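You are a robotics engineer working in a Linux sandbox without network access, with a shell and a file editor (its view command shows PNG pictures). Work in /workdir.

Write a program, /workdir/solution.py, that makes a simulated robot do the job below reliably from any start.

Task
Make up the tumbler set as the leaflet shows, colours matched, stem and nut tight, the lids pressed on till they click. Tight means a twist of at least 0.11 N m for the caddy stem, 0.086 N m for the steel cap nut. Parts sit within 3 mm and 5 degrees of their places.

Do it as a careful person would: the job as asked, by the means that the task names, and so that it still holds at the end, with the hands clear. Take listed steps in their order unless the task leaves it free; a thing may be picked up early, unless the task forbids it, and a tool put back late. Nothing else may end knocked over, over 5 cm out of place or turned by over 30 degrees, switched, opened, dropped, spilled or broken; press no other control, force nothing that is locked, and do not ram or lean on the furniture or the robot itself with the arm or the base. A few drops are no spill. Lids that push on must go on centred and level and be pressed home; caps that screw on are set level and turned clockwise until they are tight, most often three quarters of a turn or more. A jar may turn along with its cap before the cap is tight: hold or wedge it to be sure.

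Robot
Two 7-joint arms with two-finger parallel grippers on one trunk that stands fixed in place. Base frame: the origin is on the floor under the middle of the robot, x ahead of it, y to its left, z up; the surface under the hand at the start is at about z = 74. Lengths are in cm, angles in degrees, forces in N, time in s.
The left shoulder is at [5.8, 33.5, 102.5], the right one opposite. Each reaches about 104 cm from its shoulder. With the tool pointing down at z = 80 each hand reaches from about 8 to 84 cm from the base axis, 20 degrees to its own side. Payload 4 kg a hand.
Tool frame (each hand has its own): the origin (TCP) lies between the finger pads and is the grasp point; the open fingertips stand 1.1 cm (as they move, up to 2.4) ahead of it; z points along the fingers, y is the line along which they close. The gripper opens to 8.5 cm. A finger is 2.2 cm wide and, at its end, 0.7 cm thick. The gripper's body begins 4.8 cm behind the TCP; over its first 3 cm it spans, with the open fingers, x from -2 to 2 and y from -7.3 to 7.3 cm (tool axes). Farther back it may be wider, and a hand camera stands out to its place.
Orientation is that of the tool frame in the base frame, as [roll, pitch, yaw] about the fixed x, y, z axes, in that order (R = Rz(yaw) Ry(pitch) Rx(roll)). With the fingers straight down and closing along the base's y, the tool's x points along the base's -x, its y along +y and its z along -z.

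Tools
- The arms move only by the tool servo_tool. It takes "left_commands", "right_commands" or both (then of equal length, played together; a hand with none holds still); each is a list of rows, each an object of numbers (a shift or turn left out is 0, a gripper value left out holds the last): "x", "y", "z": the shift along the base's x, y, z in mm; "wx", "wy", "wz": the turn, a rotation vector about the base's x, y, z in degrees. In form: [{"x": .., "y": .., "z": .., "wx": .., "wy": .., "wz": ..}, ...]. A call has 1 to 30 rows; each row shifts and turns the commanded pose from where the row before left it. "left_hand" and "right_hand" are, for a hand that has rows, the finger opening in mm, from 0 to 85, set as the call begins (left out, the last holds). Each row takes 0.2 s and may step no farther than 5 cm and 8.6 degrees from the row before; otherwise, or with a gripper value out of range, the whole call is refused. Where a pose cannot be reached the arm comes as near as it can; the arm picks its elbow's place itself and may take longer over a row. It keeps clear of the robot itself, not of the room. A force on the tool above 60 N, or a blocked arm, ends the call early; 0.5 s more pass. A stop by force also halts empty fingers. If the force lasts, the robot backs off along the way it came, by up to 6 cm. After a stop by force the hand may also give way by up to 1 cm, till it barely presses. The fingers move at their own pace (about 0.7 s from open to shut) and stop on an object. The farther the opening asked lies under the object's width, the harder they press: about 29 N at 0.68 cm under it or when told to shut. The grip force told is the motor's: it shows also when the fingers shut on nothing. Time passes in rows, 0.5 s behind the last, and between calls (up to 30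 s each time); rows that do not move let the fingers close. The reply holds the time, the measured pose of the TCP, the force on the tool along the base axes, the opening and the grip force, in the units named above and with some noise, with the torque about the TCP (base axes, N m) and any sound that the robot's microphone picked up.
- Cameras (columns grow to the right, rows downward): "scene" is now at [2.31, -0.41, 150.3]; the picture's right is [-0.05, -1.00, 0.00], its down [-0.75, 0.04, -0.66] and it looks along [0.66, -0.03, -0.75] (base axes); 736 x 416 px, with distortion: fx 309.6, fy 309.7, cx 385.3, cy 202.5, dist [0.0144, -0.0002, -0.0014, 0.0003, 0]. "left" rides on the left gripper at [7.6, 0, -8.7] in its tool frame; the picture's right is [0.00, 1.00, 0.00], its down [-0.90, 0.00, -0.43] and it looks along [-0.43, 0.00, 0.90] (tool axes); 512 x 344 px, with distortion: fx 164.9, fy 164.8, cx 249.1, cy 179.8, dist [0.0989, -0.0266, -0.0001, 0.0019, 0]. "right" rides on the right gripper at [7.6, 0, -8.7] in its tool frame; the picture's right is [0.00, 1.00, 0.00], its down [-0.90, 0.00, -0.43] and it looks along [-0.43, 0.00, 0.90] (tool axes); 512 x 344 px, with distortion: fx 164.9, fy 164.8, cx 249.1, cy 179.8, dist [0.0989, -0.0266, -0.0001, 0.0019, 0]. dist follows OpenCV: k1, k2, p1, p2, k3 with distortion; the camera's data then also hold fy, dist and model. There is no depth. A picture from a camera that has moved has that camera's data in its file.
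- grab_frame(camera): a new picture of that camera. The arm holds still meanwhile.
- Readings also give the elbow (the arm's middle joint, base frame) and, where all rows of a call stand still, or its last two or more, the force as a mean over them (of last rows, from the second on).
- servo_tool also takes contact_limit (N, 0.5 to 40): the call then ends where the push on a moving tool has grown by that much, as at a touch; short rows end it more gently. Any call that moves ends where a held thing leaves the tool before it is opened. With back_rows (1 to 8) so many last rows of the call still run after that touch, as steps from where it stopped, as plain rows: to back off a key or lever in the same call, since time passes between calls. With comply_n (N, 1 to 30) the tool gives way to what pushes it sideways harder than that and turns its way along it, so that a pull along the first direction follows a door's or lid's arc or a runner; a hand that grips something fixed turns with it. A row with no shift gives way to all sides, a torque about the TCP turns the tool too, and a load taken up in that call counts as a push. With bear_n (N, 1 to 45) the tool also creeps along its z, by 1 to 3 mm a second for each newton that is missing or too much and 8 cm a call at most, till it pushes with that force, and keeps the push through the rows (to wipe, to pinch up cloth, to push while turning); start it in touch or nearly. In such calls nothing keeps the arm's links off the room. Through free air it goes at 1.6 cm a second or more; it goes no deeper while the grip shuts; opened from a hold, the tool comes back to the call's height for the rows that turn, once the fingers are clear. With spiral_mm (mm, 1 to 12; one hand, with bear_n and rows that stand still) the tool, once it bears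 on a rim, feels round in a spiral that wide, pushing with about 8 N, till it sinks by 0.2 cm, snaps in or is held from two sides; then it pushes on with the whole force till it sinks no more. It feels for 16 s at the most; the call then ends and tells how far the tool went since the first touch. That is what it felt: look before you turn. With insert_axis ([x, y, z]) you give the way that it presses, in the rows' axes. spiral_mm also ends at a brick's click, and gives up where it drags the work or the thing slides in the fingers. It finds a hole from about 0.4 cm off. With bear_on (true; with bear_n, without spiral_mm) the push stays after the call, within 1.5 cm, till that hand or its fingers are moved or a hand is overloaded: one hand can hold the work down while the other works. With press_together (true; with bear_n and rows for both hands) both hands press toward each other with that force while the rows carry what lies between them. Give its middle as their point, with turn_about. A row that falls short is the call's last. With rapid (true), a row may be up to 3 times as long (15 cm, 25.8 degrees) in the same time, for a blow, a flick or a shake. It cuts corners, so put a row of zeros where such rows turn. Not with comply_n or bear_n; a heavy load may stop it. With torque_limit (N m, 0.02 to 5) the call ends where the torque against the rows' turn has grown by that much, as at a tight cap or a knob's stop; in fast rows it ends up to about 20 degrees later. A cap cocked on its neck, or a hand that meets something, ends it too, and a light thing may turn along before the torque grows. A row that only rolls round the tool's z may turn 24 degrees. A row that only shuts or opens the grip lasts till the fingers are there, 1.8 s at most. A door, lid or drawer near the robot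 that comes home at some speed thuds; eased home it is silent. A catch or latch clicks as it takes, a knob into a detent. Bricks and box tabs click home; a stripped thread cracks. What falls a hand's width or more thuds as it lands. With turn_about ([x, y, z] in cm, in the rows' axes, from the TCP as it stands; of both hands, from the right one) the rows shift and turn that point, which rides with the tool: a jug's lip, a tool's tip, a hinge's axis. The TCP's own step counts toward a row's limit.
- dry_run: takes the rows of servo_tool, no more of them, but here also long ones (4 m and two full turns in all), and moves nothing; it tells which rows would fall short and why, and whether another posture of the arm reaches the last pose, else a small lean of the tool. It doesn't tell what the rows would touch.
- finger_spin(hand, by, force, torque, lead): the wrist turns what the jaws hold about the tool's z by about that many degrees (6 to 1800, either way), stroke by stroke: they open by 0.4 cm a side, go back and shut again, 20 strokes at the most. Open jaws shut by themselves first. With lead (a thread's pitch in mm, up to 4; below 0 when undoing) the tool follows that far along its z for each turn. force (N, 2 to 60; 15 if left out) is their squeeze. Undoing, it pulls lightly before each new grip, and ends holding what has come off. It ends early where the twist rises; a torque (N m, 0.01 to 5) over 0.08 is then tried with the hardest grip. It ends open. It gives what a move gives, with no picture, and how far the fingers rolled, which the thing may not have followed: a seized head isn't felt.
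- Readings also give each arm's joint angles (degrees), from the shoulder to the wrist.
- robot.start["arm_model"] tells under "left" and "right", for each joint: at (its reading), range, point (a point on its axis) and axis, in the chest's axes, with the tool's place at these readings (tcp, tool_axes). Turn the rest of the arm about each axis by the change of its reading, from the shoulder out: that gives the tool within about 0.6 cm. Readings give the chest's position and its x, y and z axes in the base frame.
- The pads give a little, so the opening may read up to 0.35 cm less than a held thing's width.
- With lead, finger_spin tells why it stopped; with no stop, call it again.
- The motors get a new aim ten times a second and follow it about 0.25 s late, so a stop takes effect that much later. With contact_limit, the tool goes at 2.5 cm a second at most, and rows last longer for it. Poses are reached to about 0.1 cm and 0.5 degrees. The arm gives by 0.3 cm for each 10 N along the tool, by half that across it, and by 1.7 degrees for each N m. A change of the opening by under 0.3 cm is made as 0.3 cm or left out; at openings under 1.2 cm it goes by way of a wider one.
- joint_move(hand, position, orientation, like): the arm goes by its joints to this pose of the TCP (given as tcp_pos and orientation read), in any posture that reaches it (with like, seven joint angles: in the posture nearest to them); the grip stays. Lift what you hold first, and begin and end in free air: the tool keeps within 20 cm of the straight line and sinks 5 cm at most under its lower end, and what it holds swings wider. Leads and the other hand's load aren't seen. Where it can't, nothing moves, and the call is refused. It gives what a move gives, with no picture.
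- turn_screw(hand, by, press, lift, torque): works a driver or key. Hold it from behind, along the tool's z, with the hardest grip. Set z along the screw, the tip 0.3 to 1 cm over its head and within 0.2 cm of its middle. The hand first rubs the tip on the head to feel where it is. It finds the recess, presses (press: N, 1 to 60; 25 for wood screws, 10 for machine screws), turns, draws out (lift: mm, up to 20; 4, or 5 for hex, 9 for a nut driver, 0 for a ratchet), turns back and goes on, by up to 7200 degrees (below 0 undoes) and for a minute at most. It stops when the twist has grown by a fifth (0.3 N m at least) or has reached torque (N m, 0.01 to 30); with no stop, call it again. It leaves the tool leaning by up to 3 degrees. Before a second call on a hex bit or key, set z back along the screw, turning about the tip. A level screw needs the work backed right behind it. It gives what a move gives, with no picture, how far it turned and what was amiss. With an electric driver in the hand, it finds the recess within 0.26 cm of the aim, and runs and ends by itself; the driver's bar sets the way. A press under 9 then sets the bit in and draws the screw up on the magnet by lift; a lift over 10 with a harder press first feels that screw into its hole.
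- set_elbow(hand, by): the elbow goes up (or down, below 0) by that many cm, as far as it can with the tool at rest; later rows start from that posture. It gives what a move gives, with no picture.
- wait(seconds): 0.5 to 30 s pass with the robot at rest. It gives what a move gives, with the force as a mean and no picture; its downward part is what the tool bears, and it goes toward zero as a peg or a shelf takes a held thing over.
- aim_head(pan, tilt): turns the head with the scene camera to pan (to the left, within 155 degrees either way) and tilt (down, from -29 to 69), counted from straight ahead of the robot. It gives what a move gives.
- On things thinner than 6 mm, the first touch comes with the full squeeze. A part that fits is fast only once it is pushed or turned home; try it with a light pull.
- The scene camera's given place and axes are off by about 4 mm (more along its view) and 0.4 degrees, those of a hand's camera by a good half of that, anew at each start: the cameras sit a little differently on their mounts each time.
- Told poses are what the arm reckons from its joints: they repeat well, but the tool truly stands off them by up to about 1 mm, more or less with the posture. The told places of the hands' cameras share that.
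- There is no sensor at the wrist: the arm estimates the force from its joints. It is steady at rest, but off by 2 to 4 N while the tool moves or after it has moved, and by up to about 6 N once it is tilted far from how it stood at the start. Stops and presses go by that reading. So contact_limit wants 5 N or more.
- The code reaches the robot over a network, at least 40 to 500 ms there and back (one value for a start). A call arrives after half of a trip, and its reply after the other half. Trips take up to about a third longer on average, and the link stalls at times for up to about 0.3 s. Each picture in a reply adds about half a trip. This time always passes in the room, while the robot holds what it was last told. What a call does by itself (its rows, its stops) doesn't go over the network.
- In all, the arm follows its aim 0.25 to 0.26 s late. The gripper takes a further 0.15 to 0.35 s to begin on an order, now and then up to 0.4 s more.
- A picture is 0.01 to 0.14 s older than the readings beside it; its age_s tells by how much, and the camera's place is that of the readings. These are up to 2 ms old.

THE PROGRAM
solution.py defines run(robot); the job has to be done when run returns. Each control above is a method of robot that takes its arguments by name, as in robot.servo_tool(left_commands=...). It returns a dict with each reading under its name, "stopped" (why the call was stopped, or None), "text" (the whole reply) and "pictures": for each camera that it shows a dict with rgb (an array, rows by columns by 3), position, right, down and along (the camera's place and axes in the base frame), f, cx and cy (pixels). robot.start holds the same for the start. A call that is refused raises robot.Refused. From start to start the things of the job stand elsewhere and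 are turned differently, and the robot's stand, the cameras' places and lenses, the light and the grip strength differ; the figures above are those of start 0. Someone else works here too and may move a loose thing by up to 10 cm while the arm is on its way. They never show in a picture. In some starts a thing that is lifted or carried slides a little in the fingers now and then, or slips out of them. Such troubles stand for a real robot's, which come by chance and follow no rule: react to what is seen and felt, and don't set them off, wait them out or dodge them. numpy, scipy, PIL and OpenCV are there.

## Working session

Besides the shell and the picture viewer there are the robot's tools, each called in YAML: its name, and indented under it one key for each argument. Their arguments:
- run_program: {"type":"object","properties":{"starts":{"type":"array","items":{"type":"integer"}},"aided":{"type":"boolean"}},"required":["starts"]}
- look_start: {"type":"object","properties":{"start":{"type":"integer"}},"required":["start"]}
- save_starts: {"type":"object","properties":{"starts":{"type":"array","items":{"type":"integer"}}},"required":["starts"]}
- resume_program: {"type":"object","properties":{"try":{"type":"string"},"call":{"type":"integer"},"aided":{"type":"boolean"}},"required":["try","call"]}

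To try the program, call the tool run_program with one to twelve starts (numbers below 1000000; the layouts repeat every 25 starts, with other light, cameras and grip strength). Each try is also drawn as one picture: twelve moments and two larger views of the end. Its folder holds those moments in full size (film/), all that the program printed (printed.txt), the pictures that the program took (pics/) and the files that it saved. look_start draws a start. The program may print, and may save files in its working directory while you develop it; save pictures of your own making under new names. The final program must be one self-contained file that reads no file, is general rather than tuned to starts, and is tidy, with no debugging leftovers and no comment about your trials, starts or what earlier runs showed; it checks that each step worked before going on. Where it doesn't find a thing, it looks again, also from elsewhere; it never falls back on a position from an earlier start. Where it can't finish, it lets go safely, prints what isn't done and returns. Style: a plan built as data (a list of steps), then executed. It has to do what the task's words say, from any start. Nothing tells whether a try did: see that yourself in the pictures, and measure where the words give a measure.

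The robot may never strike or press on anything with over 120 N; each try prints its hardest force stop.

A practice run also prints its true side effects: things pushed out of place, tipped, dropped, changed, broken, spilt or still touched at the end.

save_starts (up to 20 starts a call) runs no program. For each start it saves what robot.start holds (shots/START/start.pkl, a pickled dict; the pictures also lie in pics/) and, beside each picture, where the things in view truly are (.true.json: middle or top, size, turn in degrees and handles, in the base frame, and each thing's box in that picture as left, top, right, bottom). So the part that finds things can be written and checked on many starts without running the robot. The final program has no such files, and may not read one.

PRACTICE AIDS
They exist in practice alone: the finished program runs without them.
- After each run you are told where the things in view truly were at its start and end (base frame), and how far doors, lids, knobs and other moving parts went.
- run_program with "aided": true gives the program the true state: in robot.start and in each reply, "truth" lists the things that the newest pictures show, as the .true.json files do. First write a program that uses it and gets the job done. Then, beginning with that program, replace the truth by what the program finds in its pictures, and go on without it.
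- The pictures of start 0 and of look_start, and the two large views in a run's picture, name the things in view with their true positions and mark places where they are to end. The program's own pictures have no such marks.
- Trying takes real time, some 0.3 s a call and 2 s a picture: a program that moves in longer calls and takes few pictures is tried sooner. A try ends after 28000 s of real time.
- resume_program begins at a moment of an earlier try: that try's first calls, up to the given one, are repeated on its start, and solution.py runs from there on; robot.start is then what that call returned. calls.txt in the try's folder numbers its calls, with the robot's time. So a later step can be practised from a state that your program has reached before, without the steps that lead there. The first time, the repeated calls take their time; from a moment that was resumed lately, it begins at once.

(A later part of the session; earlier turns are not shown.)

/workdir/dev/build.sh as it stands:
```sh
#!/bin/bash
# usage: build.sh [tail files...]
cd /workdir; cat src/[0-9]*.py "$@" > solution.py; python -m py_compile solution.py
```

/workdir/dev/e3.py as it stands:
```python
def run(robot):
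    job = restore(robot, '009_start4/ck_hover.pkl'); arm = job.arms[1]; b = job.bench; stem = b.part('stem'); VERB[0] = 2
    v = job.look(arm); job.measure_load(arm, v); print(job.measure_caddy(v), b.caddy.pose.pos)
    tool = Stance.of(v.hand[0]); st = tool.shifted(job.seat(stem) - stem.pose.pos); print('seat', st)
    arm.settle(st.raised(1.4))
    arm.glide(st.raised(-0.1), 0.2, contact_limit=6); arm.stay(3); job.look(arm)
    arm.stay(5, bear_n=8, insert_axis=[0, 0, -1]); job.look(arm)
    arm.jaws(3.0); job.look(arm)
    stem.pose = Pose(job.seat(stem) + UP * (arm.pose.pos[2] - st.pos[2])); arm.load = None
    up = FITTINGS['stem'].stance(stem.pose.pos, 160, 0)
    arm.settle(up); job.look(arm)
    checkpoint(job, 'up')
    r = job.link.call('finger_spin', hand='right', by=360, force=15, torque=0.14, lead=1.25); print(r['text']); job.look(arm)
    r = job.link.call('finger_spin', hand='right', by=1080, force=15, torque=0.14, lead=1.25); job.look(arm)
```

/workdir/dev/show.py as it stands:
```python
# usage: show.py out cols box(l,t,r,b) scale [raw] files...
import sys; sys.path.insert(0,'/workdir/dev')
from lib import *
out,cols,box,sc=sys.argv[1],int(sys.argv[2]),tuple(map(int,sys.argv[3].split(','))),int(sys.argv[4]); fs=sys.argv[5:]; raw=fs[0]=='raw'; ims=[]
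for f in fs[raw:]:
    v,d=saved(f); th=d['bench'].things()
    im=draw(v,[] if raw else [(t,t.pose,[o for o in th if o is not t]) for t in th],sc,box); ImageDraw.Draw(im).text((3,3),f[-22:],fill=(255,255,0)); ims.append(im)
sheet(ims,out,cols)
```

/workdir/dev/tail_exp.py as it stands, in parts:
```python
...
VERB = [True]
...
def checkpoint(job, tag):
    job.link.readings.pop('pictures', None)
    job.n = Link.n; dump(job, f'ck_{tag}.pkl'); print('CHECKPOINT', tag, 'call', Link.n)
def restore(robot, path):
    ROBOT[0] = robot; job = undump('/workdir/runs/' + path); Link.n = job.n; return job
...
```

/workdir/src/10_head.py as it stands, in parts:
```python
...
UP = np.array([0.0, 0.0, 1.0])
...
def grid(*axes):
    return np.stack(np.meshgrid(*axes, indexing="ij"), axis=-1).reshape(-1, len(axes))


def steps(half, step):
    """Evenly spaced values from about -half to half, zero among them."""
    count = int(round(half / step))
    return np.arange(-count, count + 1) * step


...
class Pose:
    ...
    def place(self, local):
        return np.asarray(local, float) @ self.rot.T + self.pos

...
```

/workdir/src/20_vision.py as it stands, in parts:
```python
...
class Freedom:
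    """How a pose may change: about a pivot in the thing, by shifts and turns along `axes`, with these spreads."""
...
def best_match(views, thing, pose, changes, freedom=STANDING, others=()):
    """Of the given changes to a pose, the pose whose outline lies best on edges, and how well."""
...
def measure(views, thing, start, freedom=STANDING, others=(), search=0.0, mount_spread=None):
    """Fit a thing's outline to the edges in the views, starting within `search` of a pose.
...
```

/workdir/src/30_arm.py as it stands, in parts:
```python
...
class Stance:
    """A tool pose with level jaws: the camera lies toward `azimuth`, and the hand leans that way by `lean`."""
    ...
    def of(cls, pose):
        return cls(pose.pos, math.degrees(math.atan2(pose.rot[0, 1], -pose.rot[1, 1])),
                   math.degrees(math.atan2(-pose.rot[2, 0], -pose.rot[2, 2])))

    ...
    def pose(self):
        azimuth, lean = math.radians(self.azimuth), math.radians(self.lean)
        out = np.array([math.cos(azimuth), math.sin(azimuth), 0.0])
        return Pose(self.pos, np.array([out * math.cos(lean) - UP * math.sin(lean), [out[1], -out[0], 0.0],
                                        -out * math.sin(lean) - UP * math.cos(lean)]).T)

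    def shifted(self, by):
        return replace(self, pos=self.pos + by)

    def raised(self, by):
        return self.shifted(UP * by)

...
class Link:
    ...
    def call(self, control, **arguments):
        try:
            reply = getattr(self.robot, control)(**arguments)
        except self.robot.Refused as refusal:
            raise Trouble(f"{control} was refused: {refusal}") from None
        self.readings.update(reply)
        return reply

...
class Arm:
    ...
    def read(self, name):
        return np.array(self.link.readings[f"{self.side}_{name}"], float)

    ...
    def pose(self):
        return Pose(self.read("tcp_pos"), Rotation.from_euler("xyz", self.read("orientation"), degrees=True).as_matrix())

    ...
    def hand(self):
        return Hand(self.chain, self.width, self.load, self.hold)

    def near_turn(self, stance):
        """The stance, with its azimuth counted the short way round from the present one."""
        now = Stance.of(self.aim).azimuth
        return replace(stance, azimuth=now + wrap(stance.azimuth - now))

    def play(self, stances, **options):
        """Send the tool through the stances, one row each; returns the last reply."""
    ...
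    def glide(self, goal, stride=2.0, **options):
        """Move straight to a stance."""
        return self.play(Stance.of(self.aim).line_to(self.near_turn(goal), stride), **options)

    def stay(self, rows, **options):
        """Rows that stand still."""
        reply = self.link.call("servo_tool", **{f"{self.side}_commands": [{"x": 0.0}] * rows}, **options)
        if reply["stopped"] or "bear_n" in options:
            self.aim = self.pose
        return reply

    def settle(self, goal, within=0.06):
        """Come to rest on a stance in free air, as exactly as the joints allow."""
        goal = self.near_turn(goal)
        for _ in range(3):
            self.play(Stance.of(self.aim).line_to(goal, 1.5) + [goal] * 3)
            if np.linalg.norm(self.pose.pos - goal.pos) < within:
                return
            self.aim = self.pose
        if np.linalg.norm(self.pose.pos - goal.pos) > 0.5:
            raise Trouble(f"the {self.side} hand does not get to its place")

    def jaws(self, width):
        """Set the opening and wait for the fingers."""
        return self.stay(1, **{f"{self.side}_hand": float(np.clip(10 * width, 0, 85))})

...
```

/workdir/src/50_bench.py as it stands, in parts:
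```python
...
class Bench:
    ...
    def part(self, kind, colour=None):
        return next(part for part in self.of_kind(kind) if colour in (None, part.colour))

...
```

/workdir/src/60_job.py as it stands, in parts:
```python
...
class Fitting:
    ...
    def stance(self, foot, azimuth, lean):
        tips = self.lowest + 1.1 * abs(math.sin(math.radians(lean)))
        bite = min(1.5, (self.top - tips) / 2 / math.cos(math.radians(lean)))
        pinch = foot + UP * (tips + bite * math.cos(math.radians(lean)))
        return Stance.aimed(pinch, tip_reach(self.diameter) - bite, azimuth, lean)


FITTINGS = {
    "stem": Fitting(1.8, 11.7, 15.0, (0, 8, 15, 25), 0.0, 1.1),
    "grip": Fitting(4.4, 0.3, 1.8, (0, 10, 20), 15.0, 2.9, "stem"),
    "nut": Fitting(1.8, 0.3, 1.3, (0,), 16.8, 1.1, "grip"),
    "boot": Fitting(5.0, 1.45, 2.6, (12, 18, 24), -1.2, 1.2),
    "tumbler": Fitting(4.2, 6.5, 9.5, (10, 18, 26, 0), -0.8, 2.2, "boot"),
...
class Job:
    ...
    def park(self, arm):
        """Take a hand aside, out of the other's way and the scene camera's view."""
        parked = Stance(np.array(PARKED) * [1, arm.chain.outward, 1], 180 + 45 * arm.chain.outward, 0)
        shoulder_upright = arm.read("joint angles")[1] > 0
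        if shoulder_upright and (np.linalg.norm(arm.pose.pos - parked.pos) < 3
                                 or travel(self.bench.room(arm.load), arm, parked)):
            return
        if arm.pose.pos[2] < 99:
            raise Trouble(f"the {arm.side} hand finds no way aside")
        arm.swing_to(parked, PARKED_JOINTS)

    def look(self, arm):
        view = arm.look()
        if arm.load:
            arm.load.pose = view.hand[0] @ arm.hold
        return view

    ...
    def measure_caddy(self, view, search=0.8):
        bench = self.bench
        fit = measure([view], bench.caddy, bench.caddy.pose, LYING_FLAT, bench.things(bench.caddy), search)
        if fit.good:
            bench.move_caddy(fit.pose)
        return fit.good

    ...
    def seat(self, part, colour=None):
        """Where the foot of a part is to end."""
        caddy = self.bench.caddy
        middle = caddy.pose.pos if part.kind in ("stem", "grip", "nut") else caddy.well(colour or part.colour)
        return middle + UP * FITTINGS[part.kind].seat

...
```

View /tmp/a.png

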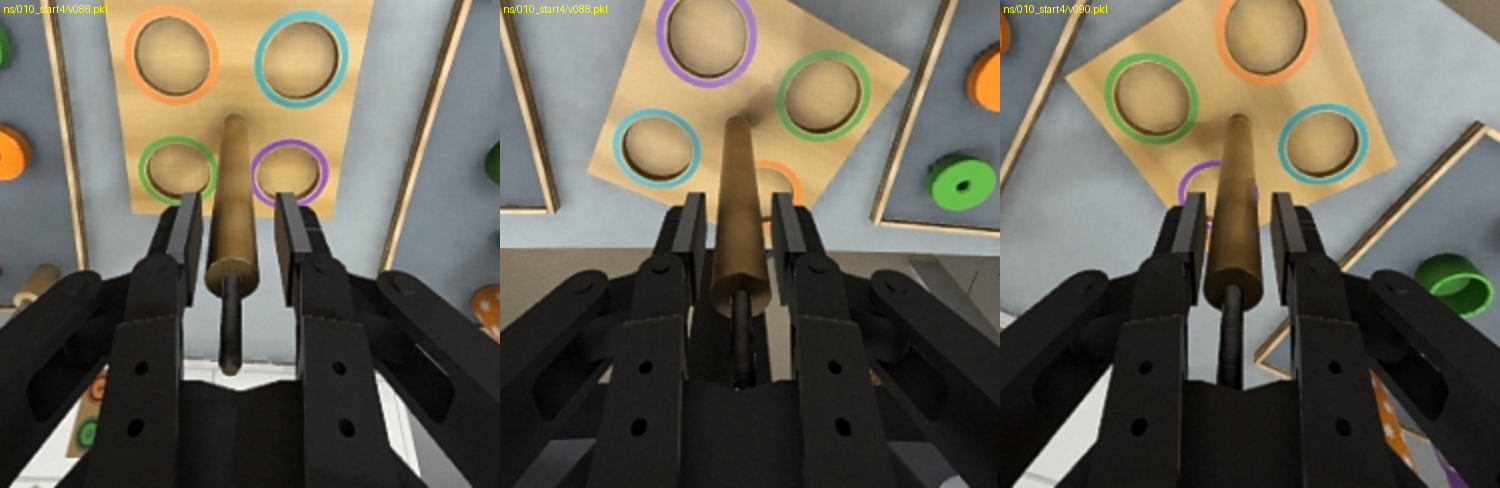

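```bash
cd /workdir && cat > dev/e4.py <<'E'
def stem_state(job, arm):
    b = job.bench; stem = b.part('stem'); v = job.look(arm)
    fit = measure([v], b.caddy, b.caddy.pose, Freedom((2,2,.001,.001,.001,30)), [stem], 0.6)
    if fit.good: b.caddy.pose = fit.pose
    start = Pose(np.r_[b.caddy.pose.pos[:2], stem.pose.pos[2]])
    f2 = measure([v], stem, start, Freedom((.3,.3,1,1,1,.001)))
    stem.pose = f2.pose
    print('  caddy', fit.pose.pos, round(fit.pose.yaw,1), round(fit.support,2), 'stem', f2.pose.pos, 'top', f2.pose.place(UP*15), round(f2.support,2), 'J', arm.read('joint angles'))
def run(robot):
    job = restore(robot, '009_start4/ck_hover.pkl'); arm = job.arms[1]; b = job.bench; stem = b.part('stem'); VERB[0] = 1
    v = job.look(arm); job.measure_caddy(v)
    tool = Stance.of(v.hand[0]); st = tool.shifted(job.seat(stem) - stem.pose.pos); print('seat', st)
    arm.settle(st.raised(1.4))
    arm.glide(st.raised(-0.1), 0.2, contact_limit=6)
    arm.jaws(3.2)
    stem.pose = Pose(job.seat(stem) + UP * (arm.pose.pos[2] - st.pos[2])); arm.load = None
    stem_state(job, arm)
    up = FITTINGS['stem'].stance(np.r_[stem.pose.place(UP*13)[:2], stem.pose.pos[2]], Stance.of(arm.aim).azimuth, 0)
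    arm.settle(up)
    a0 = Stance.of(arm.aim).azimuth
    VERB[0] = 2
    for k in range(3):
        arm.play([replace(up, azimuth=a0 + k*100 + 20 * i) for i in range(1, 6)]); print(arm.read('joint angles'))
    stem_state(job, arm)
    up = FITTINGS['stem'].stance(np.r_[stem.pose.place(UP*13)[:2], stem.pose.pos[2]], Stance.of(arm.aim).azimuth, 0)
    arm.settle(up)
    checkpoint(job, 'wound')
    arm.jaws(1.0)
    a0 = Stance.of(arm.aim).azimuth
    for k in range(1, 15):
        s = replace(up, azimuth=a0 - 20 * k)
        arm.play([s, s, s])
        if k % 4 == 0: stem_state(job, arm)
    arm.jaws(3.0); stem_state(job, arm)
E
dev/build.sh dev/tail_exp.py dev/e4.py
```

```text
(no output)
```

resume_program:
  try: "009_start4"
  call: 70

```text
start 4: the program crashed; ended at 147 s after 19 calls; force stops 0; side effects: tb stem is still touched; picture: runs/011_start4/film.png
truly, at the start (base frame, cm): tumbler caddy middle [67.6, 0.0, 75.6], turned -90.0 degrees; teal silicone boot middle [66.7, 38.4, 75.9], turned 71.0 degrees; teal tumbler middle [68.4, 25.5, 79.3], turned -90.0 degrees; steel straw middle [74.1, -17.6, 81.7], turned -94.0 degrees; orange silicone boot middle [53.4, 33.5, 75.9], turned -90.0 degrees; orange tumbler middle [76.1, 25.5, 79.3], turned -90.0 degrees; steel straw middle [73.7, -22.8, 81.7], turned -94.0 degrees; green silicone boot middle [60.9, 22.5, 75.9], turned -90.0 degrees; green tumbler middle [55.1, 40.6, 79.3], turned 6.0 degrees; steel straw middle [73.4, -28.0, 81.7], turned -94.0 degrees; purple silicone boot middle [53.5, 24.8, 75.9], turned 165.0 degrees; purple tumbler middle [74.9, 34.6, 79.3], turned 20.0 degrees; steel straw middle [73.0, -33.1, 81.7], turned -94.0 degrees; round caddy grip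 middle [57.5, -38.8, 75.5], turned 134.0 degrees; teal tumbler lid middle [65.7, -30.0, 75.4], turned 153.0 degrees; orange tumbler lid middle [61.0, -18.1, 75.4], turned -94.0 degrees
truly, at the end (base frame, cm): tumbler caddy middle [57.9, 0.0, 75.7], turned -90.0 degrees; teal silicone boot middle [66.7, 38.4, 75.9], turned 71.0 degrees; teal tumbler middle [68.4, 25.5, 79.3], turned -90.0 degrees; steel straw middle [74.1, -17.6, 81.7], turned -94.0 degrees; orange silicone boot middle [53.4, 33.5, 75.9], turned -90.0 degrees; orange tumbler middle [76.1, 25.5, 79.3], turned -90.0 degrees; steel straw middle [73.7, -22.8, 81.7], turned -94.0 degrees; green silicone boot middle [60.9, 22.5, 75.9], turned -90.0 degrees; green tumbler middle [55.1, 40.6, 79.3], turned 6.0 degrees; steel straw middle [73.4, -28.0, 81.7], turned -94.0 degrees; purple silicone boot middle [53.5, 24.8, 75.9], turned 165.0 degrees; purple tumbler middle [74.9, 34.6, 79.3], turned 20.0 degrees; steel straw middle [73.0, -33.1, 81.7], turned -94.0 degrees; round caddy grip middle [57.5, -38.8, 75.5], turned 134.0 degrees; teal tumbler lid middle [65.7, -30.0, 75.4], turned 153.0 degrees; orange tumbler lid middle [61.0, -18.1, 75.4], turned -94.0 degrees
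7 at its end (1 is at the shoulder); short by 0.0 cm and 20.0 degrees)
[   9.6   78.5 -103.6   56.    87.8  107.6  175.2]
81 139.6 servo r {} [58.15, 0.08, 90.65] F [0.1, -0.7, 0.3] T [0.14, 0.07, -0.16] w 3.16 0.1 right hand out of reach, approached as far as the arm can: row 1 (row 1: joint 7 at its end (1 is at the shoulder); short by 0.0 cm and 20.0 degrees)
[   9.6   78.5 -103.6   56.    87.8  107.6  175.2]
  caddy [57.9  0.1 76.2] 0.2 1.0 stem [57.96  0.18 76.5 ] top [57.97  0.22 91.5 ] 0.94 J [   9.6   78.5 -103.6   56.    87.8  107.6  175.2]
83 141.4 servo r {} [58.02, 0.18, 90.59] F [0.0, -0.8, 0.2] T [0.21, 0.04, -0.12] w 3.16 0.1 
84 142.3 servo r {} [58.03, 0.17, 90.55] F [0.3, -0.2, 0.4] T [0.13, 0.17, -0.08] w 3.16 0.1 right hand out of reach, approached as far as the arm can: row 1 (row 1: joint 7 at its end (1 is at the shoulder); short by 0.0 cm and 6.0 degrees)
85 143.2 servo r {} [58.04, 0.07, 90.58] F [0.4, -0.4, 0.5] T [0.14, 0.2, -0.1] w 3.16 0.1 right hand out of reach, approached as far as the arm can: row 1 (row 1: joint 7 at its end (1 is at the shoulder); short by 0.1 cm and 6.0 degrees)
86 144.1 servo r {} [58.03, -0.02, 90.43] F [0.2, -0.4, 0.7] T [0.16, 0.14, -0.1] w 3.16 0.0 right hand out of reach, approached as far as the arm can: row 1 (row 1: joint 7 at its end (1 is at the shoulder); short by 0.1 cm and 6.0 degrees)
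87 145.0 servo r {} [58.05, -0.13, 90.47] F [0.0, -0.5, 0.9] T [0.18, 0.17, -0.09] w 3.16 0.0 right hand out of reach, approached as far as the arm can: row 1 (row 1: joint 7 at its end (1 is at the shoulder); short by 0.1 cm and 6.0 degrees)
CHECKPOINT wound call 87
88 147.0 servo r {'right_hand': 10.0} [57.97, -0.09, 90.49] F [-2.5, 0.4, 2.6] T [0.26, 0.21, -0.07] w 1.77 21.1 
Traceback (most recent call last):
  File "solution.py", line 1395, in run
    arm.play([s, s, s])
    ~~~~~~~~^^^^^^^^^^^
  File "solution.py", line 822, in play
    reply = self.link.call("servo_tool", **{f"{self.side}_commands": rows}, **options)
  File "solution.py", line 1329, in _logged
    r = _call(self, control, **k)
  File "solution.py", line 770, in call
    raise Trouble(f"{control} was refused: {refusal}") from None
<run_path>.Trouble: servo_tool was refused: row 1 steps farther than a row can; nothing moved
```

```bash
cd /workdir && head -16 runs/011_start4/printed.txt | cut -c1-260; grep -n "joint" runs/009_start4/printed.txt | tail -5 | cut -c1-200
```

```text
seat Stance(pos=array([57.79,  0.01, 90.44]), azimuth=-170.17991158250533, lean=7.846814398943536)
75 132.3 servo r {'contact_limit': 6} [57.75, 0.0, 90.84] F [-0.2, -1.1, 1.1] T [0.02, 0.15, -0.27] w 1.8 25.9 stopped in row 8 (right hand): the force on the tool changed by as much as was asked; the commanded pose now lies on the row's line, as far along as 
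76 133.6 servo r {'right_hand': 32.0} [57.83, -0.02, 90.84] F [0.3, -0.7, 0.5] T [0.06, 0.21, -0.26] w 3.16 0.0 
  caddy [57.91  0.08 76.2 ] 0.2 1.0 stem [57.99  0.08 76.53] top [58.09  0.09 91.53] 0.91 J [  7.9  56.7 -62.3  68.4  55.1  76.2 124.1]
79 137.8 servo r {} [58.15, 0.09, 90.63] F [0.1, -0.7, 0.2] T [0.12, 0.06, -0.16] w 3.16 0.0 right hand out of reach, approached as far as the arm can: row 3 (row 3: joint 7 at its end (1 is at the shoulder); short by 0.0 cm and 7.0 degrees)
[   9.6   78.5 -103.7   56.1   87.9  107.6  175.3]
80 138.7 servo r {} [58.16, 0.08, 90.65] F [0.2, -0.6, 0.2] T [0.13, 0.06, -0.16] w 3.16 0.1 right hand out of reach, approached as far as the arm can: row 1 (row 1: joint 7 at its end (1 is at the shoulder); short by 0.0 cm and 20.0 degrees)
[   9.6   78.5 -103.6   56.    87.8  107.6  175.2]
81 139.6 servo r {} [58.15, 0.08, 90.65] F [0.1, -0.7, 0.3] T [0.14, 0.07, -0.16] w 3.16 0.1 right hand out of reach, approached as far as the arm can: row 1 (row 1: joint 7 at its end (1 is at the shoulder); short by 0.0 cm and 20.0 degrees)
[   9.6   78.5 -103.6   56.    87.8  107.6  175.2]
  caddy [57.9  0.1 76.2] 0.2 1.0 stem [57.96  0.18 76.5 ] top [57.97  0.22 91.5 ] 0.94 J [   9.6   78.5 -103.6   56.    87.8  107.6  175.2]
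83 141.4 servo r {} [58.02, 0.18, 90.59] F [0.0, -0.8, 0.2] T [0.21, 0.04, -0.12] w 3.16 0.1 
84 142.3 servo r {} [58.03, 0.17, 90.55] F [0.3, -0.2, 0.4] T [0.13, 0.17, -0.08] w 3.16 0.1 right hand out of reach, approached as far as the arm can: row 1 (row 1: joint 7 at its end (1 is at the shoulder); short by 0.0 cm and 6.0 degrees)
85 143.2 servo r {} [58.04, 0.07, 90.58] F [0.4, -0.4, 0.5] T [0.14, 0.2, -0.1] w 3.16 0.1 right hand out of reach, approached as far as the arm can: row 1 (row 1: joint 7 at its end (1 is at the shoulder); short by 0.1 cm and 6.0 degrees)
86 144.1 servo r {} [58.03, -0.02, 90.43] F [0.2, -0.4, 0.7] T [0.16, 0.14, -0.1] w 3.16 0.0 right hand out of reach, approached as far as the arm can: row 1 (row 1: joint 7 at its end (1 is at the shoulder); short by 0.1 cm and 6.0 degrees)
87 145.0 servo r {} [58.05, -0.13, 90.47] F [0.0, -0.5, 0.9] T [0.18, 0.17, -0.09] w 3.16 0.0 right hand out of reach, approached as far as the arm can: row 1 (row 1: joint 7 at its end (1 is at the shoulder); short by 0.1 cm and 6.0 degrees)
```

```bash
cd /workdir && python - <<'E'
import re
p='src/30_arm.py'; s=open(p).read()
s=s.replace('''        goal = self.near_turn(goal)
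        for _ in range(3):
            self.play(''','''        for _ in range(3):
            goal = self.near_turn(goal)
            self.play(''')
open(p,'w').write(s)
p='dev/e4.py'; s=open(p).read()
a=s.index("    a0 = Stance.of(arm.aim).azimuth\n    VERB"); b=s.index("    checkpoint(job, 'wound')")
s=s[:a]+s[b:]
s=s.replace("""    for k in range(1, 15):
        s = replace(up, azimuth=a0 - 20 * k)
        arm.play([s, s, s])
        if k % 4 == 0: stem_state(job, arm)
    arm.jaws(3.0); stem_state(job, arm)
""","""    VERB[0] = 2
    for k in range(0, 10):
        arm.play([replace(up, azimuth=a0 - 30 * k - 7.5 * i) for i in (1, 2, 3, 4, 4, 4)])
        if k % 3 == 2: stem_state(job, arm)
    arm.jaws(3.0); stem_state(job, arm)
    checkpoint(job, 'turned')
""")
open(p,'w').write(s)
E
dev/build.sh dev/tail_exp.py dev/e4.py
```

```text
(no output)
```

resume_program:
  try: "009_start4"
  call: 70

```text
start 4: the program ran to its end; ended at 161 s after 24 calls; force stops 0; side effects: none; picture: runs/012_start4/film.png
truly, at the start (base frame, cm): tumbler caddy middle [67.6, 0.0, 75.6], turned -90.0 degrees; teal silicone boot middle [66.7, 38.4, 75.9], turned 71.0 degrees; teal tumbler middle [68.4, 25.5, 79.3], turned -90.0 degrees; steel straw middle [74.1, -17.6, 81.7], turned -94.0 degrees; orange silicone boot middle [53.4, 33.5, 75.9], turned -90.0 degrees; orange tumbler middle [76.1, 25.5, 79.3], turned -90.0 degrees; steel straw middle [73.7, -22.8, 81.7], turned -94.0 degrees; green silicone boot middle [60.9, 22.5, 75.9], turned -90.0 degrees; green tumbler middle [55.1, 40.6, 79.3], turned 6.0 degrees; steel straw middle [73.4, -28.0, 81.7], turned -94.0 degrees; purple silicone boot middle [53.5, 24.8, 75.9], turned 165.0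 degrees; purple tumbler middle [74.9, 34.6, 79.3], turned 20.0 degrees; steel straw middle [73.0, -33.1, 81.7], turned -94.0 degrees; round caddy grip middle [57.5, -38.8, 75.5], turned 134.0 degrees; teal tumbler lid middle [65.7, -30.0, 75.4], turned 153.0 degrees; orange tumbler lid middle [61.0, -18.1, 75.4], turned -94.0 degrees
truly, at the end (base frame, cm): tumbler caddy middle [58.0, -0.2, 75.6], turned 160.0 degrees; teal silicone boot middle [66.7, 38.4, 75.9], turned 71.0 degrees; teal tumbler middle [68.4, 25.5, 79.3], turned -90.0 degrees; steel straw middle [74.1, -17.6, 81.7], turned -94.0 degrees; orange silicone boot middle [53.4, 33.5, 75.9], turned -90.0 degrees; orange tumbler middle [76.1, 25.5, 79.3], turned -90.0 degrees; steel straw middle [73.7, -22.8, 81.7], turned -94.0 degrees; green silicone boot middle [60.9, 22.5, 75.9], turned -90.0 degrees; green tumbler middle [55.1, 40.6, 79.3], turned 6.0 degrees; steel straw middle [73.4, -28.0, 81.7], turned -94.0 degrees; purple silicone boot middle [53.5, 24.8, 75.9], turned 165.0 degrees; purple tumbler middle [74.9, 34.6, 79.3], turned 20.0 degrees; steel straw middle [73.0, -33.1, 81.7], turned -94.0 degrees; round caddy grip middle [57.5, -38.8, 75.5], turned 134.0 degrees; teal tumbler lid middle [65.7, -30.0, 75.4], turned 153.0 degrees; orange tumbler lid middle [61.0, -18.1, 75.4], turned -94.0 degrees
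seat Stance(pos=array([57.79,  0.01, 90.44]), azimuth=-170.17991158250533, lean=7.846814398943536)
75 132.3 servo r {'contact_limit': 6} [57.75, 0.0, 90.84] F [-0.2, -1.1, 1.1] T [0.02, 0.15, -0.27] w 1.8 25.9 stopped in row 8 (right hand): the force on the tool changed by as much as was asked; the commanded pose now lies on the row's line, as far along as the tool got
76 133.6 servo r {'right_hand': 32.0} [57.83, -0.02, 90.84] F [0.3, -0.7, 0.5] T [0.06, 0.21, -0.26] w 3.16 0.0 
  caddy [57.91  0.08 76.2 ] 0.2 1.0 stem [57.99  0.08 76.53] top [58.09  0.09 91.53] 0.91 J [  7.9  56.7 -62.3  68.4  55.1  76.2 124.1]
CHECKPOINT wound call 78
79 137.6 servo r {'right_hand': 10.0} [58.13, 0.1, 90.65] F [0.2, -2.4, 1.2] T [-0.23, -0.03, -0.07] w 1.8 26.6 
80 139.5 servo r {} [58.09, 0.13, 90.65] F [-0.9, -2.0, 1.5] T [0.01, 0.39, -0.05] w 1.8 25.5 
81 141.4 servo r {} [58.08, 0.11, 90.62] F [-1.2, -1.8, 0.3] T [0.15, 0.15, -0.23] w 1.8 26.3 
82 143.3 servo r {} [58.11, 0.13, 90.61] F [-1.4, -1.5, -0.5] T [0.17, 0.14, -0.21] w 1.8 26.2 
  caddy [58.01  0.45 76.2 ] -1.5 1.0 stem [58.04  0.4  76.57] top [58.07  0.33 91.57] 0.9 J [ 15.1  55.9 -45.7  56.   36.7  80.6  47.9]
84 145.5 servo r {} [58.11, 0.12, 90.58] F [0.0, 0.0, 1.6] T [-0.01, 0.25, -0.26] w 1.8 25.5 
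85 148.2 servo r {} [58.17, 0.08, 90.61] F [0.2, -0.6, -1.8] T [0.08, 0.15, -0.12] w 1.8 26.1 
86 150.1 servo r {} [58.15, 0.13, 90.63] F [1.0, -0.5, -1.0] T [-0.02, 0.24, -0.24] w 1.8 26.4 
  caddy [58.33  0.14 76.2 ] -3.3 0.27 stem [58.24  0.22 76.31] top [58.16  0.21 91.31] 0.96 J [ 20.6  51.9 -28.7  56.5  22.6  76.5 -34.8]
88 152.4 servo r {} [58.14, 0.12, 90.62] F [0.6, -0.7, -0.9] T [0.09, 0.05, -0.14] w 1.8 26.1 
89 154.3 servo r {} [58.18, 0.12, 90.65] F [-0.6, -1.4, -0.9] T [0.21, 0.11, -0.12] w 1.8 26.1 
90 156.2 servo r {} [58.16, 0.11, 90.62] F [0.5, -0.3, -1.0] T [0.03, 0.2, -0.17] w 1.8 26.2 
  caddy [58.51  0.29 76.2 ] -0.9 0.59 stem [58.15  0.13 76.36] top [58.43  0.25 91.36] 0.62 J [  28.5   49.    -8.7   57.4    6.6   73.9 -116.1]
92 158.4 servo r {} [58.16, 0.08, 90.67] F [1.4, -0.5, -0.9] T [-0.04, 0.3, -0.31] w 1.8 26.1 
93 160.5 servo r {'right_hand': 30.0} [58.21, 0.11, 90.62] F [0.8, -1.1, 1.0] T [0.0, 0.21, -0.32] w 2.96 0.1 
  caddy [58.08 -0.43 76.2 ] -1.1 0.3 stem [58.18  0.21 76.87] top [58.13  0.04 91.87] 0.9 J [  31.8   48.7   -1.2   57.2    0.9   74.1 -142.9]
CHECKPOINT turned call 94
```

```bash
cd /workdir && cat runs/012_start4/printed.txt | cut -c1-200
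```

```text
seat Stance(pos=array([57.79,  0.01, 90.44]), azimuth=-170.17991158250533, lean=7.846814398943536)
75 132.3 servo r {'contact_limit': 6} [57.75, 0.0, 90.84] F [-0.2, -1.1, 1.1] T [0.02, 0.15, -0.27] w 1.8 25.9 stopped in row 8 (right hand): the force on the tool changed by as much as was asked; the
76 133.6 servo r {'right_hand': 32.0} [57.83, -0.02, 90.84] F [0.3, -0.7, 0.5] T [0.06, 0.21, -0.26] w 3.16 0.0 
  caddy [57.91  0.08 76.2 ] 0.2 1.0 stem [57.99  0.08 76.53] top [58.09  0.09 91.53] 0.91 J [  7.9  56.7 -62.3  68.4  55.1  76.2 124.1]
CHECKPOINT wound call 78
79 137.6 servo r {'right_hand': 10.0} [58.13, 0.1, 90.65] F [0.2, -2.4, 1.2] T [-0.23, -0.03, -0.07] w 1.8 26.6 
80 139.5 servo r {} [58.09, 0.13, 90.65] F [-0.9, -2.0, 1.5] T [0.01, 0.39, -0.05] w 1.8 25.5 
81 141.4 servo r {} [58.08, 0.11, 90.62] F [-1.2, -1.8, 0.3] T [0.15, 0.15, -0.23] w 1.8 26.3 
82 143.3 servo r {} [58.11, 0.13, 90.61] F [-1.4, -1.5, -0.5] T [0.17, 0.14, -0.21] w 1.8 26.2 
  caddy [58.01  0.45 76.2 ] -1.5 1.0 stem [58.04  0.4  76.57] top [58.07  0.33 91.57] 0.9 J [ 15.1  55.9 -45.7  56.   36.7  80.6  47.9]
84 145.5 servo r {} [58.11, 0.12, 90.58] F [0.0, 0.0, 1.6] T [-0.01, 0.25, -0.26] w 1.8 25.5 
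85 148.2 servo r {} [58.17, 0.08, 90.61] F [0.2, -0.6, -1.8] T [0.08, 0.15, -0.12] w 1.8 26.1 
86 150.1 servo r {} [58.15, 0.13, 90.63] F [1.0, -0.5, -1.0] T [-0.02, 0.24, -0.24] w 1.8 26.4 
  caddy [58.33  0.14 76.2 ] -3.3 0.27 stem [58.24  0.22 76.31] top [58.16  0.21 91.31] 0.96 J [ 20.6  51.9 -28.7  56.5  22.6  76.5 -34.8]
88 152.4 servo r {} [58.14, 0.12, 90.62] F [0.6, -0.7, -0.9] T [0.09, 0.05, -0.14] w 1.8 26.1 
89 154.3 servo r {} [58.18, 0.12, 90.65] F [-0.6, -1.4, -0.9] T [0.21, 0.11, -0.12] w 1.8 26.1 
90 156.2 servo r {} [58.16, 0.11, 90.62] F [0.5, -0.3, -1.0] T [0.03, 0.2, -0.17] w 1.8 26.2 
  caddy [58.51  0.29 76.2 ] -0.9 0.59 stem [58.15  0.13 76.36] top [58.43  0.25 91.36] 0.62 J [  28.5   49.    -8.7   57.4    6.6   73.9 -116.1]
92 158.4 servo r {} [58.16, 0.08, 90.67] F [1.4, -0.5, -0.9] T [-0.04, 0.3, -0.31] w 1.8 26.1 
93 160.5 servo r {'right_hand': 30.0} [58.21, 0.11, 90.62] F [0.8, -1.1, 1.0] T [0.0, 0.21, -0.32] w 2.96 0.1 
  caddy [58.08 -0.43 76.2 ] -1.1 0.3 stem [58.18  0.21 76.87] top [58.13  0.04 91.87] 0.9 J [  31.8   48.7   -1.2   57.2    0.9   74.1 -142.9]
CHECKPOINT turned call 94
```

```bash
cd /workdir && sed -n 76,80p runs/012_start4/calls.txt; cat > dev/e5.py <<'E'
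def stem_state(job, arm):
    b = job.bench; stem = b.part('stem'); v = job.look(arm)
    near = steps(0.8, 0.2)
    p = best_match([v], b.caddy, b.caddy.pose, grid(near, near, [0], [0], [0], steps(44, 2)))[0]
    fit = measure([v], b.caddy, p, Freedom((2,2,.001,.001,.001,30)), [stem], 0.3)
    if fit.good: b.caddy.pose = fit.pose
    start = Pose(np.r_[b.caddy.pose.pos[:2], stem.pose.pos[2]])
    f2 = measure([v], stem, start, Freedom((.05,.05,1,.3,.3,.001)))
    stem.pose = f2.pose
    print('  caddy', fit.pose.pos, round(fit.pose.yaw,1), round(fit.support,2), 'stem', f2.pose.pos, 'top', f2.pose.place(UP*15), round(f2.support,2), 'J', arm.read('joint angles'))
def run(robot):
    job = restore(robot, '012_start4/ck_wound.pkl'); arm = job.arms[1]; b = job.bench; stem = b.part('stem'); VERB[0] = 2
    arm.jaws(1.0)
    arm.stay(5, bear_n=10)
    def roll(by, n, still=2, **k):
        ax = -arm.pose.axis * by / n
        rows = [dict(wx=float(ax[0]), wy=float(ax[1]), wz=float(ax[2]))] * n + [dict(x=0.0)] * still
        r = job.link.call('servo_tool', right_commands=rows, **k); arm.aim = arm.pose; print('     az', round(arm.stance.azimuth,1)); return r
    for k in range(0, 10):
        roll(-30, 4, bear_n=10)
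        if k % 3 == 2: stem_state(job, arm)
    arm.jaws(3.0); stem_state(job, arm)
    roll(300, 15); stem_state(job, arm)
    checkpoint(job, 'again')
    arm.jaws(1.0)
    arm.stay(5, bear_n=10)
    for k in range(0, 6):
        roll(-30, 4, bear_n=10)
        if k % 3 == 2: stem_state(job, arm)
    arm.jaws(3.0); stem_state(job, arm)
E
dev/build.sh dev/tail_exp.py dev/e5.py
```

```text
76 133.6 s servo_tool
77 133.8 s grab_frame
78 135.6 s servo_tool
79 137.6 s servo_tool
80 139.5 s servo_tool
```

resume_program:
  try: "012_start4"
  call: 78

```text
start 4: the program ran to its end; ended at 186 s after 31 calls; force stops 0; side effects: none; picture: runs/013_start4/film.png
truly, at the start (base frame, cm): tumbler caddy middle [67.6, 0.0, 75.6], turned -90.0 degrees; teal silicone boot middle [66.7, 38.4, 75.9], turned 71.0 degrees; teal tumbler middle [68.4, 25.5, 79.3], turned -90.0 degrees; steel straw middle [74.1, -17.6, 81.7], turned -94.0 degrees; orange silicone boot middle [53.4, 33.5, 75.9], turned -90.0 degrees; orange tumbler middle [76.1, 25.5, 79.3], turned -90.0 degrees; steel straw middle [73.7, -22.8, 81.7], turned -94.0 degrees; green silicone boot middle [60.9, 22.5, 75.9], turned -90.0 degrees; green tumbler middle [55.1, 40.6, 79.3], turned 6.0 degrees; steel straw middle [73.4, -28.0, 81.7], turned -94.0 degrees; purple silicone boot middle [53.5, 24.8, 75.9], turned 165.0 degrees; purple tumbler middle [74.9, 34.6, 79.3], turned 20.0 degrees; steel straw middle [73.0, -33.1, 81.7], turned -94.0 degrees; round caddy grip middle [57.5, -38.8, 75.5], turned 134.0 degrees; teal tumbler lid middle [65.7, -30.0, 75.4], turned 153.0 degrees; orange tumbler lid middle [61.0, -18.1, 75.4], turned -94.0 degrees
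truly, at the end (base frame, cm): tumbler caddy middle [58.1, 0.2, 75.6], turned -90.0 degrees; teal silicone boot middle [66.7, 38.4, 75.9], turned 71.0 degrees; teal tumbler middle [68.4, 25.5, 79.3], turned -90.0 degrees; steel straw middle [74.1, -17.6, 81.7], turned -94.0 degrees; orange silicone boot middle [53.4, 33.5, 75.9], turned -90.0 degrees; orange tumbler middle [76.1, 25.5, 79.3], turned -90.0 degrees; steel straw middle [73.7, -22.8, 81.7], turned -94.0 degrees; green silicone boot middle [60.9, 22.5, 75.9], turned -90.0 degrees; green tumbler middle [55.1, 40.6, 79.3], turned 6.0 degrees; steel straw middle [73.4, -28.0, 81.7], turned -94.0 degrees; purple silicone boot middle [53.5, 24.8, 75.9], turned 165.0 degrees; purple tumbler middle [74.9, 34.6, 79.3], turned 20.0 degrees; steel straw middle [73.0, -33.1, 81.7], turned -94.0 degrees; round caddy grip middle [57.5, -38.8, 75.5], turned 134.0 degrees; teal tumbler lid middle [65.7, -30.0, 75.4], turned 153.0 degrees; orange tumbler lid middle [61.0, -18.1, 75.4], turned -94.0 degrees
.4 servo r {'bear_n': 10} [58.0, 0.45, 90.48] F [-2.1, -1.2, 8.7] T [0.18, 0.06, -0.21] w 1.8 26.2 
     az -49.9
91 157.3 servo r {'bear_n': 10} [58.1, 0.46, 90.5] F [-0.6, 0.9, 9.3] T [0.08, -0.02, -0.39] w 1.8 26.4 
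     az -79.9
  caddy [58.11  0.32 76.2 ] -0.1 1.0 stem [58.12  0.34 76.51] top [58.13  0.36 91.51] 0.97 J [  32.    49.2   -1.6   56.7    1.4   74.4 -113.3]
93 159.6 servo r {'bear_n': 10} [58.2, 0.44, 90.47] F [0.4, 0.8, 10.1] T [-0.05, 0.1, -0.17] w 1.8 26.6 
     az -109.7
94 161.3 servo r {'right_hand': 30.0} [58.18, 0.46, 90.47] F [-0.1, -0.5, 0.7] T [-0.08, 0.12, -0.16] w 2.96 0.1 
  caddy [58.14  0.31 76.2 ] -0.2 0.99 stem [58.16  0.34 76.52] top [58.16  0.37 91.52] 0.98 J [  35.    49.2    5.7   56.6   -4.2   74.6 -139.9]
96 167.7 servo r {} [58.2, 0.15, 89.64] F [0.1, 0.0, -0.1] T [-0.01, 0.12, 0.01] w 2.96 0.1 
     az -170.2
  caddy [58.14  0.3  76.2 ] -0.2 0.99 stem [58.17  0.29 76.6 ] top [58.19  0.28 91.6 ] 0.84 J [  9.7  64.7 -69.1  56.3  57.3  88.3 129. ]
CHECKPOINT again call 97
98 169.9 servo r {'right_hand': 10.0} [58.19, 0.19, 89.68] F [0.3, 2.4, 0.5] T [0.03, 0.07, -0.06] w 1.8 21.0 
99 171.6 servo r {'bear_n': 10} [58.17, 0.24, 89.64] F [-1.3, 1.5, 10.4] T [-0.08, 0.19, -0.04] w 1.8 20.6 
100 173.5 servo r {'bear_n': 10} [58.18, 0.21, 89.62] F [-1.0, 2.1, 10.5] T [-0.14, 0.2, -0.28] w 1.8 20.9 
     az 159.9
101 175.4 servo r {'bear_n': 10} [58.14, 0.17, 89.6] F [-1.3, 1.3, 10.2] T [-0.02, 0.05, -0.16] w 1.8 21.0 
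     az 129.9
102 177.3 servo r {'bear_n': 10} [58.14, 0.18, 89.58] F [-2.7, -0.9, 9.2] T [0.4, 0.01, -0.21] w 1.8 20.9 
     az 100.0
  caddy [58.1   0.31 76.2 ] -0.1 0.99 stem [58.12  0.31 76.59] top [58.1   0.31 91.59] 0.78 J [ 12.9  58.6 -51.8  56.5  41.8  81.2  45.6]
104 179.6 servo r {'bear_n': 10} [58.1, 0.17, 89.56] F [-2.4, 0.1, 9.5] T [-0.01, -0.06, -0.12] w 1.8 20.7 
     az 70.0
105 181.5 servo r {'bear_n': 10} [58.09, 0.18, 89.56] F [-1.7, 0.1, 9.7] T [0.11, -0.12, -0.09] w 1.8 20.9 
     az 39.9
106 183.4 servo r {'bear_n': 10} [58.08, 0.21, 89.54] F [-3.1, 0.1, 9.9] T [-0.08, -0.12, -0.08] w 1.8 20.8 
     az 10.0
  caddy [58.11  0.33 76.2 ] -0.1 1.0 stem [58.09  0.31 76.52] top [58.08  0.3  91.52] 0.92 J [ 19.1  52.9 -31.5  57.7  24.6  75.2 -36. ]
108 185.5 servo r {'right_hand': 30.0} [58.08, 0.18, 89.55] F [0.1, -0.8, 0.8] T [0.1, -0.01, -0.19] w 2.96 0.1 
  caddy [58.12  0.32 76.2 ] -0.1 1.0 stem [58.09  0.3  76.5 ] top [58.06  0.29 91.5 ] 0.89 J [ 19.2  52.9 -31.4  57.7  24.6  75.2 -36. ]
```

```bash
cd /workdir && head -24 runs/013_start4/printed.txt | cut -c1-200; python dev/show.py /tmp/a.png 4 190,120,310,260 3 raw runs/013_start4/v*.pkl; ls runs/013_start4
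```

```text
79 137.6 servo r {'right_hand': 10.0} [58.14, 0.1, 90.65] F [0.2, -2.4, 1.2] T [-0.23, -0.03, -0.07] w 1.8 25.8 
80 139.3 servo r {'bear_n': 10} [58.14, 0.08, 90.63] F [-0.8, -3.4, 9.7] T [-0.3, 0.12, -0.05] w 1.8 25.8 
81 141.2 servo r {'bear_n': 10} [58.12, -0.04, 90.63] F [-3.6, -6.0, 10.6] T [-0.03, 0.09, -0.07] w 1.8 26.3 
     az 159.7
82 143.1 servo r {'bear_n': 10} [58.07, -0.07, 90.6] F [-4.3, -7.4, 10.2] T [0.03, 0.3, -0.14] w 1.8 26.1 
     az 130.1
83 145.0 servo r {'bear_n': 10} [58.0, 0.15, 90.57] F [-2.9, -3.7, 9.3] T [-0.09, 0.34, -0.22] w 1.8 26.0 
     az 100.0
  caddy [57.95  0.41 76.2 ] -1.2 1.0 stem [57.95  0.4  76.65] top [57.96  0.4  91.65] 0.91 J [ 15.7  55.2 -43.7  56.7  35.5  79.6  48.2]
85 147.4 servo r {'bear_n': 10} [57.9, 0.17, 90.56] F [-4.7, -5.0, 8.9] T [0.09, 0.19, -0.06] w 1.8 26.0 
     az 69.9
86 149.3 servo r {'bear_n': 10} [57.84, 0.23, 90.55] F [-6.2, -4.9, 10.8] T [0.22, 0.21, -0.22] w 1.8 26.5 
     az 40.2
87 151.2 servo r {'bear_n': 10} [57.91, 0.24, 90.5] F [-5.3, -3.6, 9.8] T [0.05, 0.06, -0.22] w 1.8 25.5 
     az 9.9
  caddy [58.11  0.34 76.2 ] -0.1 1.0 stem [58.08  0.32 76.57] top [58.07  0.33 91.57] 0.96 J [ 23.1  51.  -23.1  56.7  18.6  75.8 -33.1]
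89 153.5 servo r {'bear_n': 10} [57.93, 0.36, 90.51] F [-4.1, -2.6, 10.5] T [0.18, 0.15, -0.04] w 1.8 26.5 
     az -20.0
90 155.4 servo r {'bear_n': 10} [58.0, 0.45, 90.48] F [-2.1, -1.2, 8.7] T [0.18, 0.06, -0.21] w 1.8 26.2 
     az -49.9
91 157.3 servo r {'bear_n': 10} [58.1, 0.46, 90.5] F [-0.6, 0.9, 9.3] T [0.08, -0.02, -0.39] w 1.8 26.4 
     az -79.9
  caddy [58.11  0.32 76.2 ] -0.1 1.0 stem [58.12  0.34 76.51] top [58.13  0.36 91.51] 0.97 J [  32.    49.2   -1.6   56.7    1.4   74.4 -113.3]
93 159.6 servo r {'bear_n': 10} [58.2, 0.44, 90.47] F [0.4, 0.8, 10.1] T [-0.05, 0.1, -0.17] w 1.8 26.6 
calls.txt
ck_again.pkl
film
film.png
pics
printed.txt
solution.py
v084.pkl
v088.pkl
v092.pkl
v095.pkl
v097.pkl
v103.pkl
v107.pkl
v109.pkl
```

View /tmp/a.png

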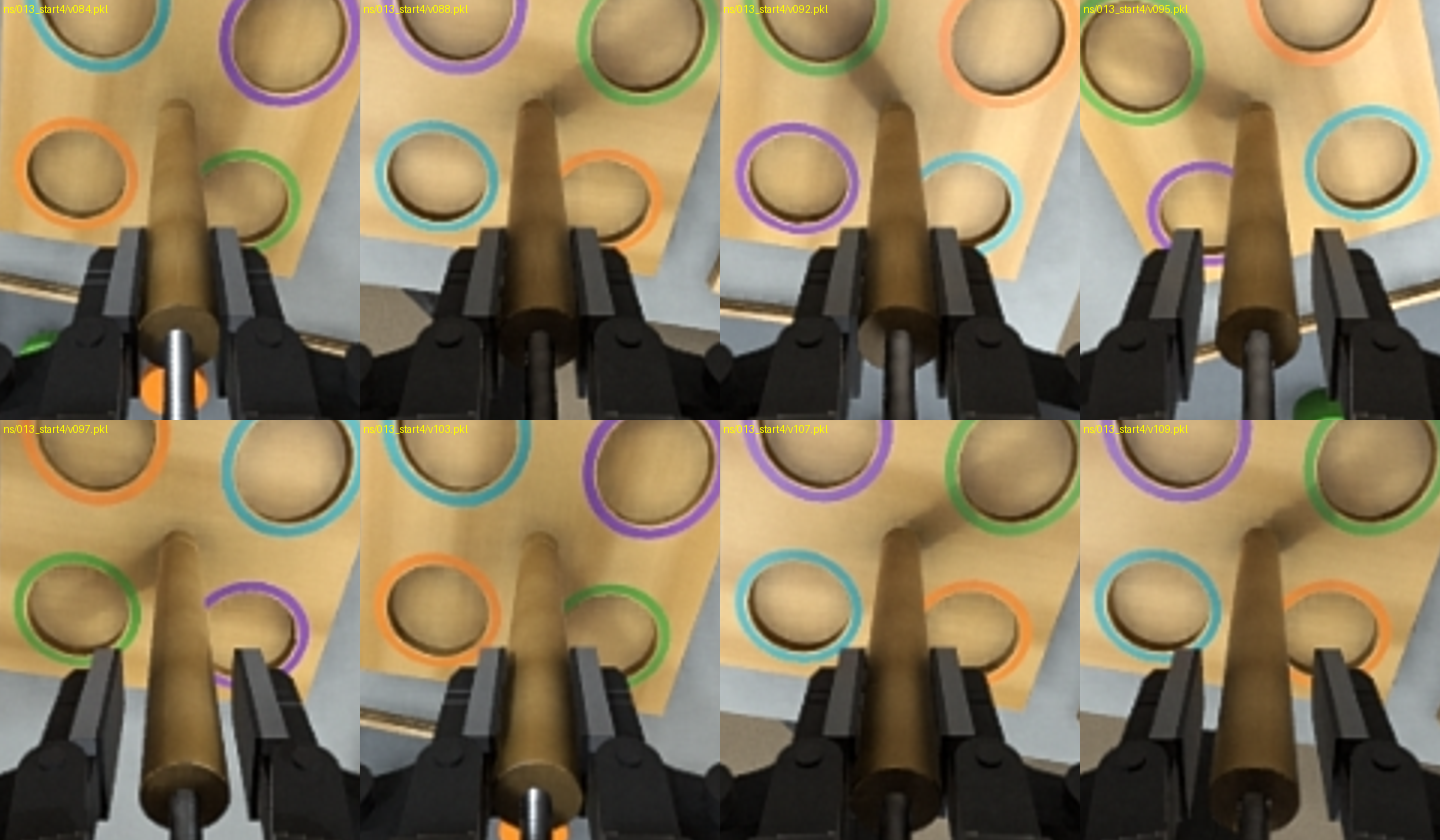

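```bash
cd /workdir && python - <<'E'
s=open('dev/e5.py').read()
s=s[:s.index('def run')]
open('dev/ex.py','w').write(s+'''
def roller(job, arm):
    def roll(by, n, still=2, **k):
        ax = -arm.pose.axis * by / n
        rows = [dict(wx=float(ax[0]), wy=float(ax[1]), wz=float(ax[2]))] * n + [dict(x=0.0)] * still
        r = job.link.call('servo_tool', **{arm.side + '_commands': rows}, **k); arm.aim = arm.pose; print('     az', round(arm.stance.azimuth,1), arm.read('joint angles')[6]); return r
    return roll
''')
open('dev/e6.py','w').write('''
def run(robot):
    job = restore(robot, '013_start4/ck_again.pkl'); arm = job.arms[1]; b = job.bench; stem = b.part('stem'); VERB[0] = 2
    roll = roller(job, arm)
    def regrip():
        arm.glide(arm.stance.raised(1.0), 0.5); arm.aim = arm.pose
        arm.settle(FITTINGS['stem'].stance(np.r_[b.caddy.pose.pos[:2], 76.5], arm.stance.azimuth, 0))
        arm.jaws(1.0); arm.stay(3, bear_n=8)
    regrip()
    roll(-280, 28, 0, bear_n=8, torque_limit=0.25)
    arm.jaws(3.0); arm.glide(arm.stance.raised(1.0), 0.5); roll(280, 14, 0); stem_state(job, arm)
    checkpoint(job, 'third')
    regrip()
    for k in range(0, 7):
        roll(-40, 5, bear_n=8)
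    arm.jaws(3.0); stem_state(job, arm); arm.glide(arm.stance.raised(1.0), 0.5); roll(280, 14, 0); 
    checkpoint(job, 'fourth')
    regrip()
    for k in range(0, 7):
        roll(-40, 5, bear_n=8)
    arm.jaws(3.0); stem_state(job, arm)
''')
E
dev/build.sh dev/tail_exp.py dev/ex.py dev/e6.py
```

```text
(no output)
```

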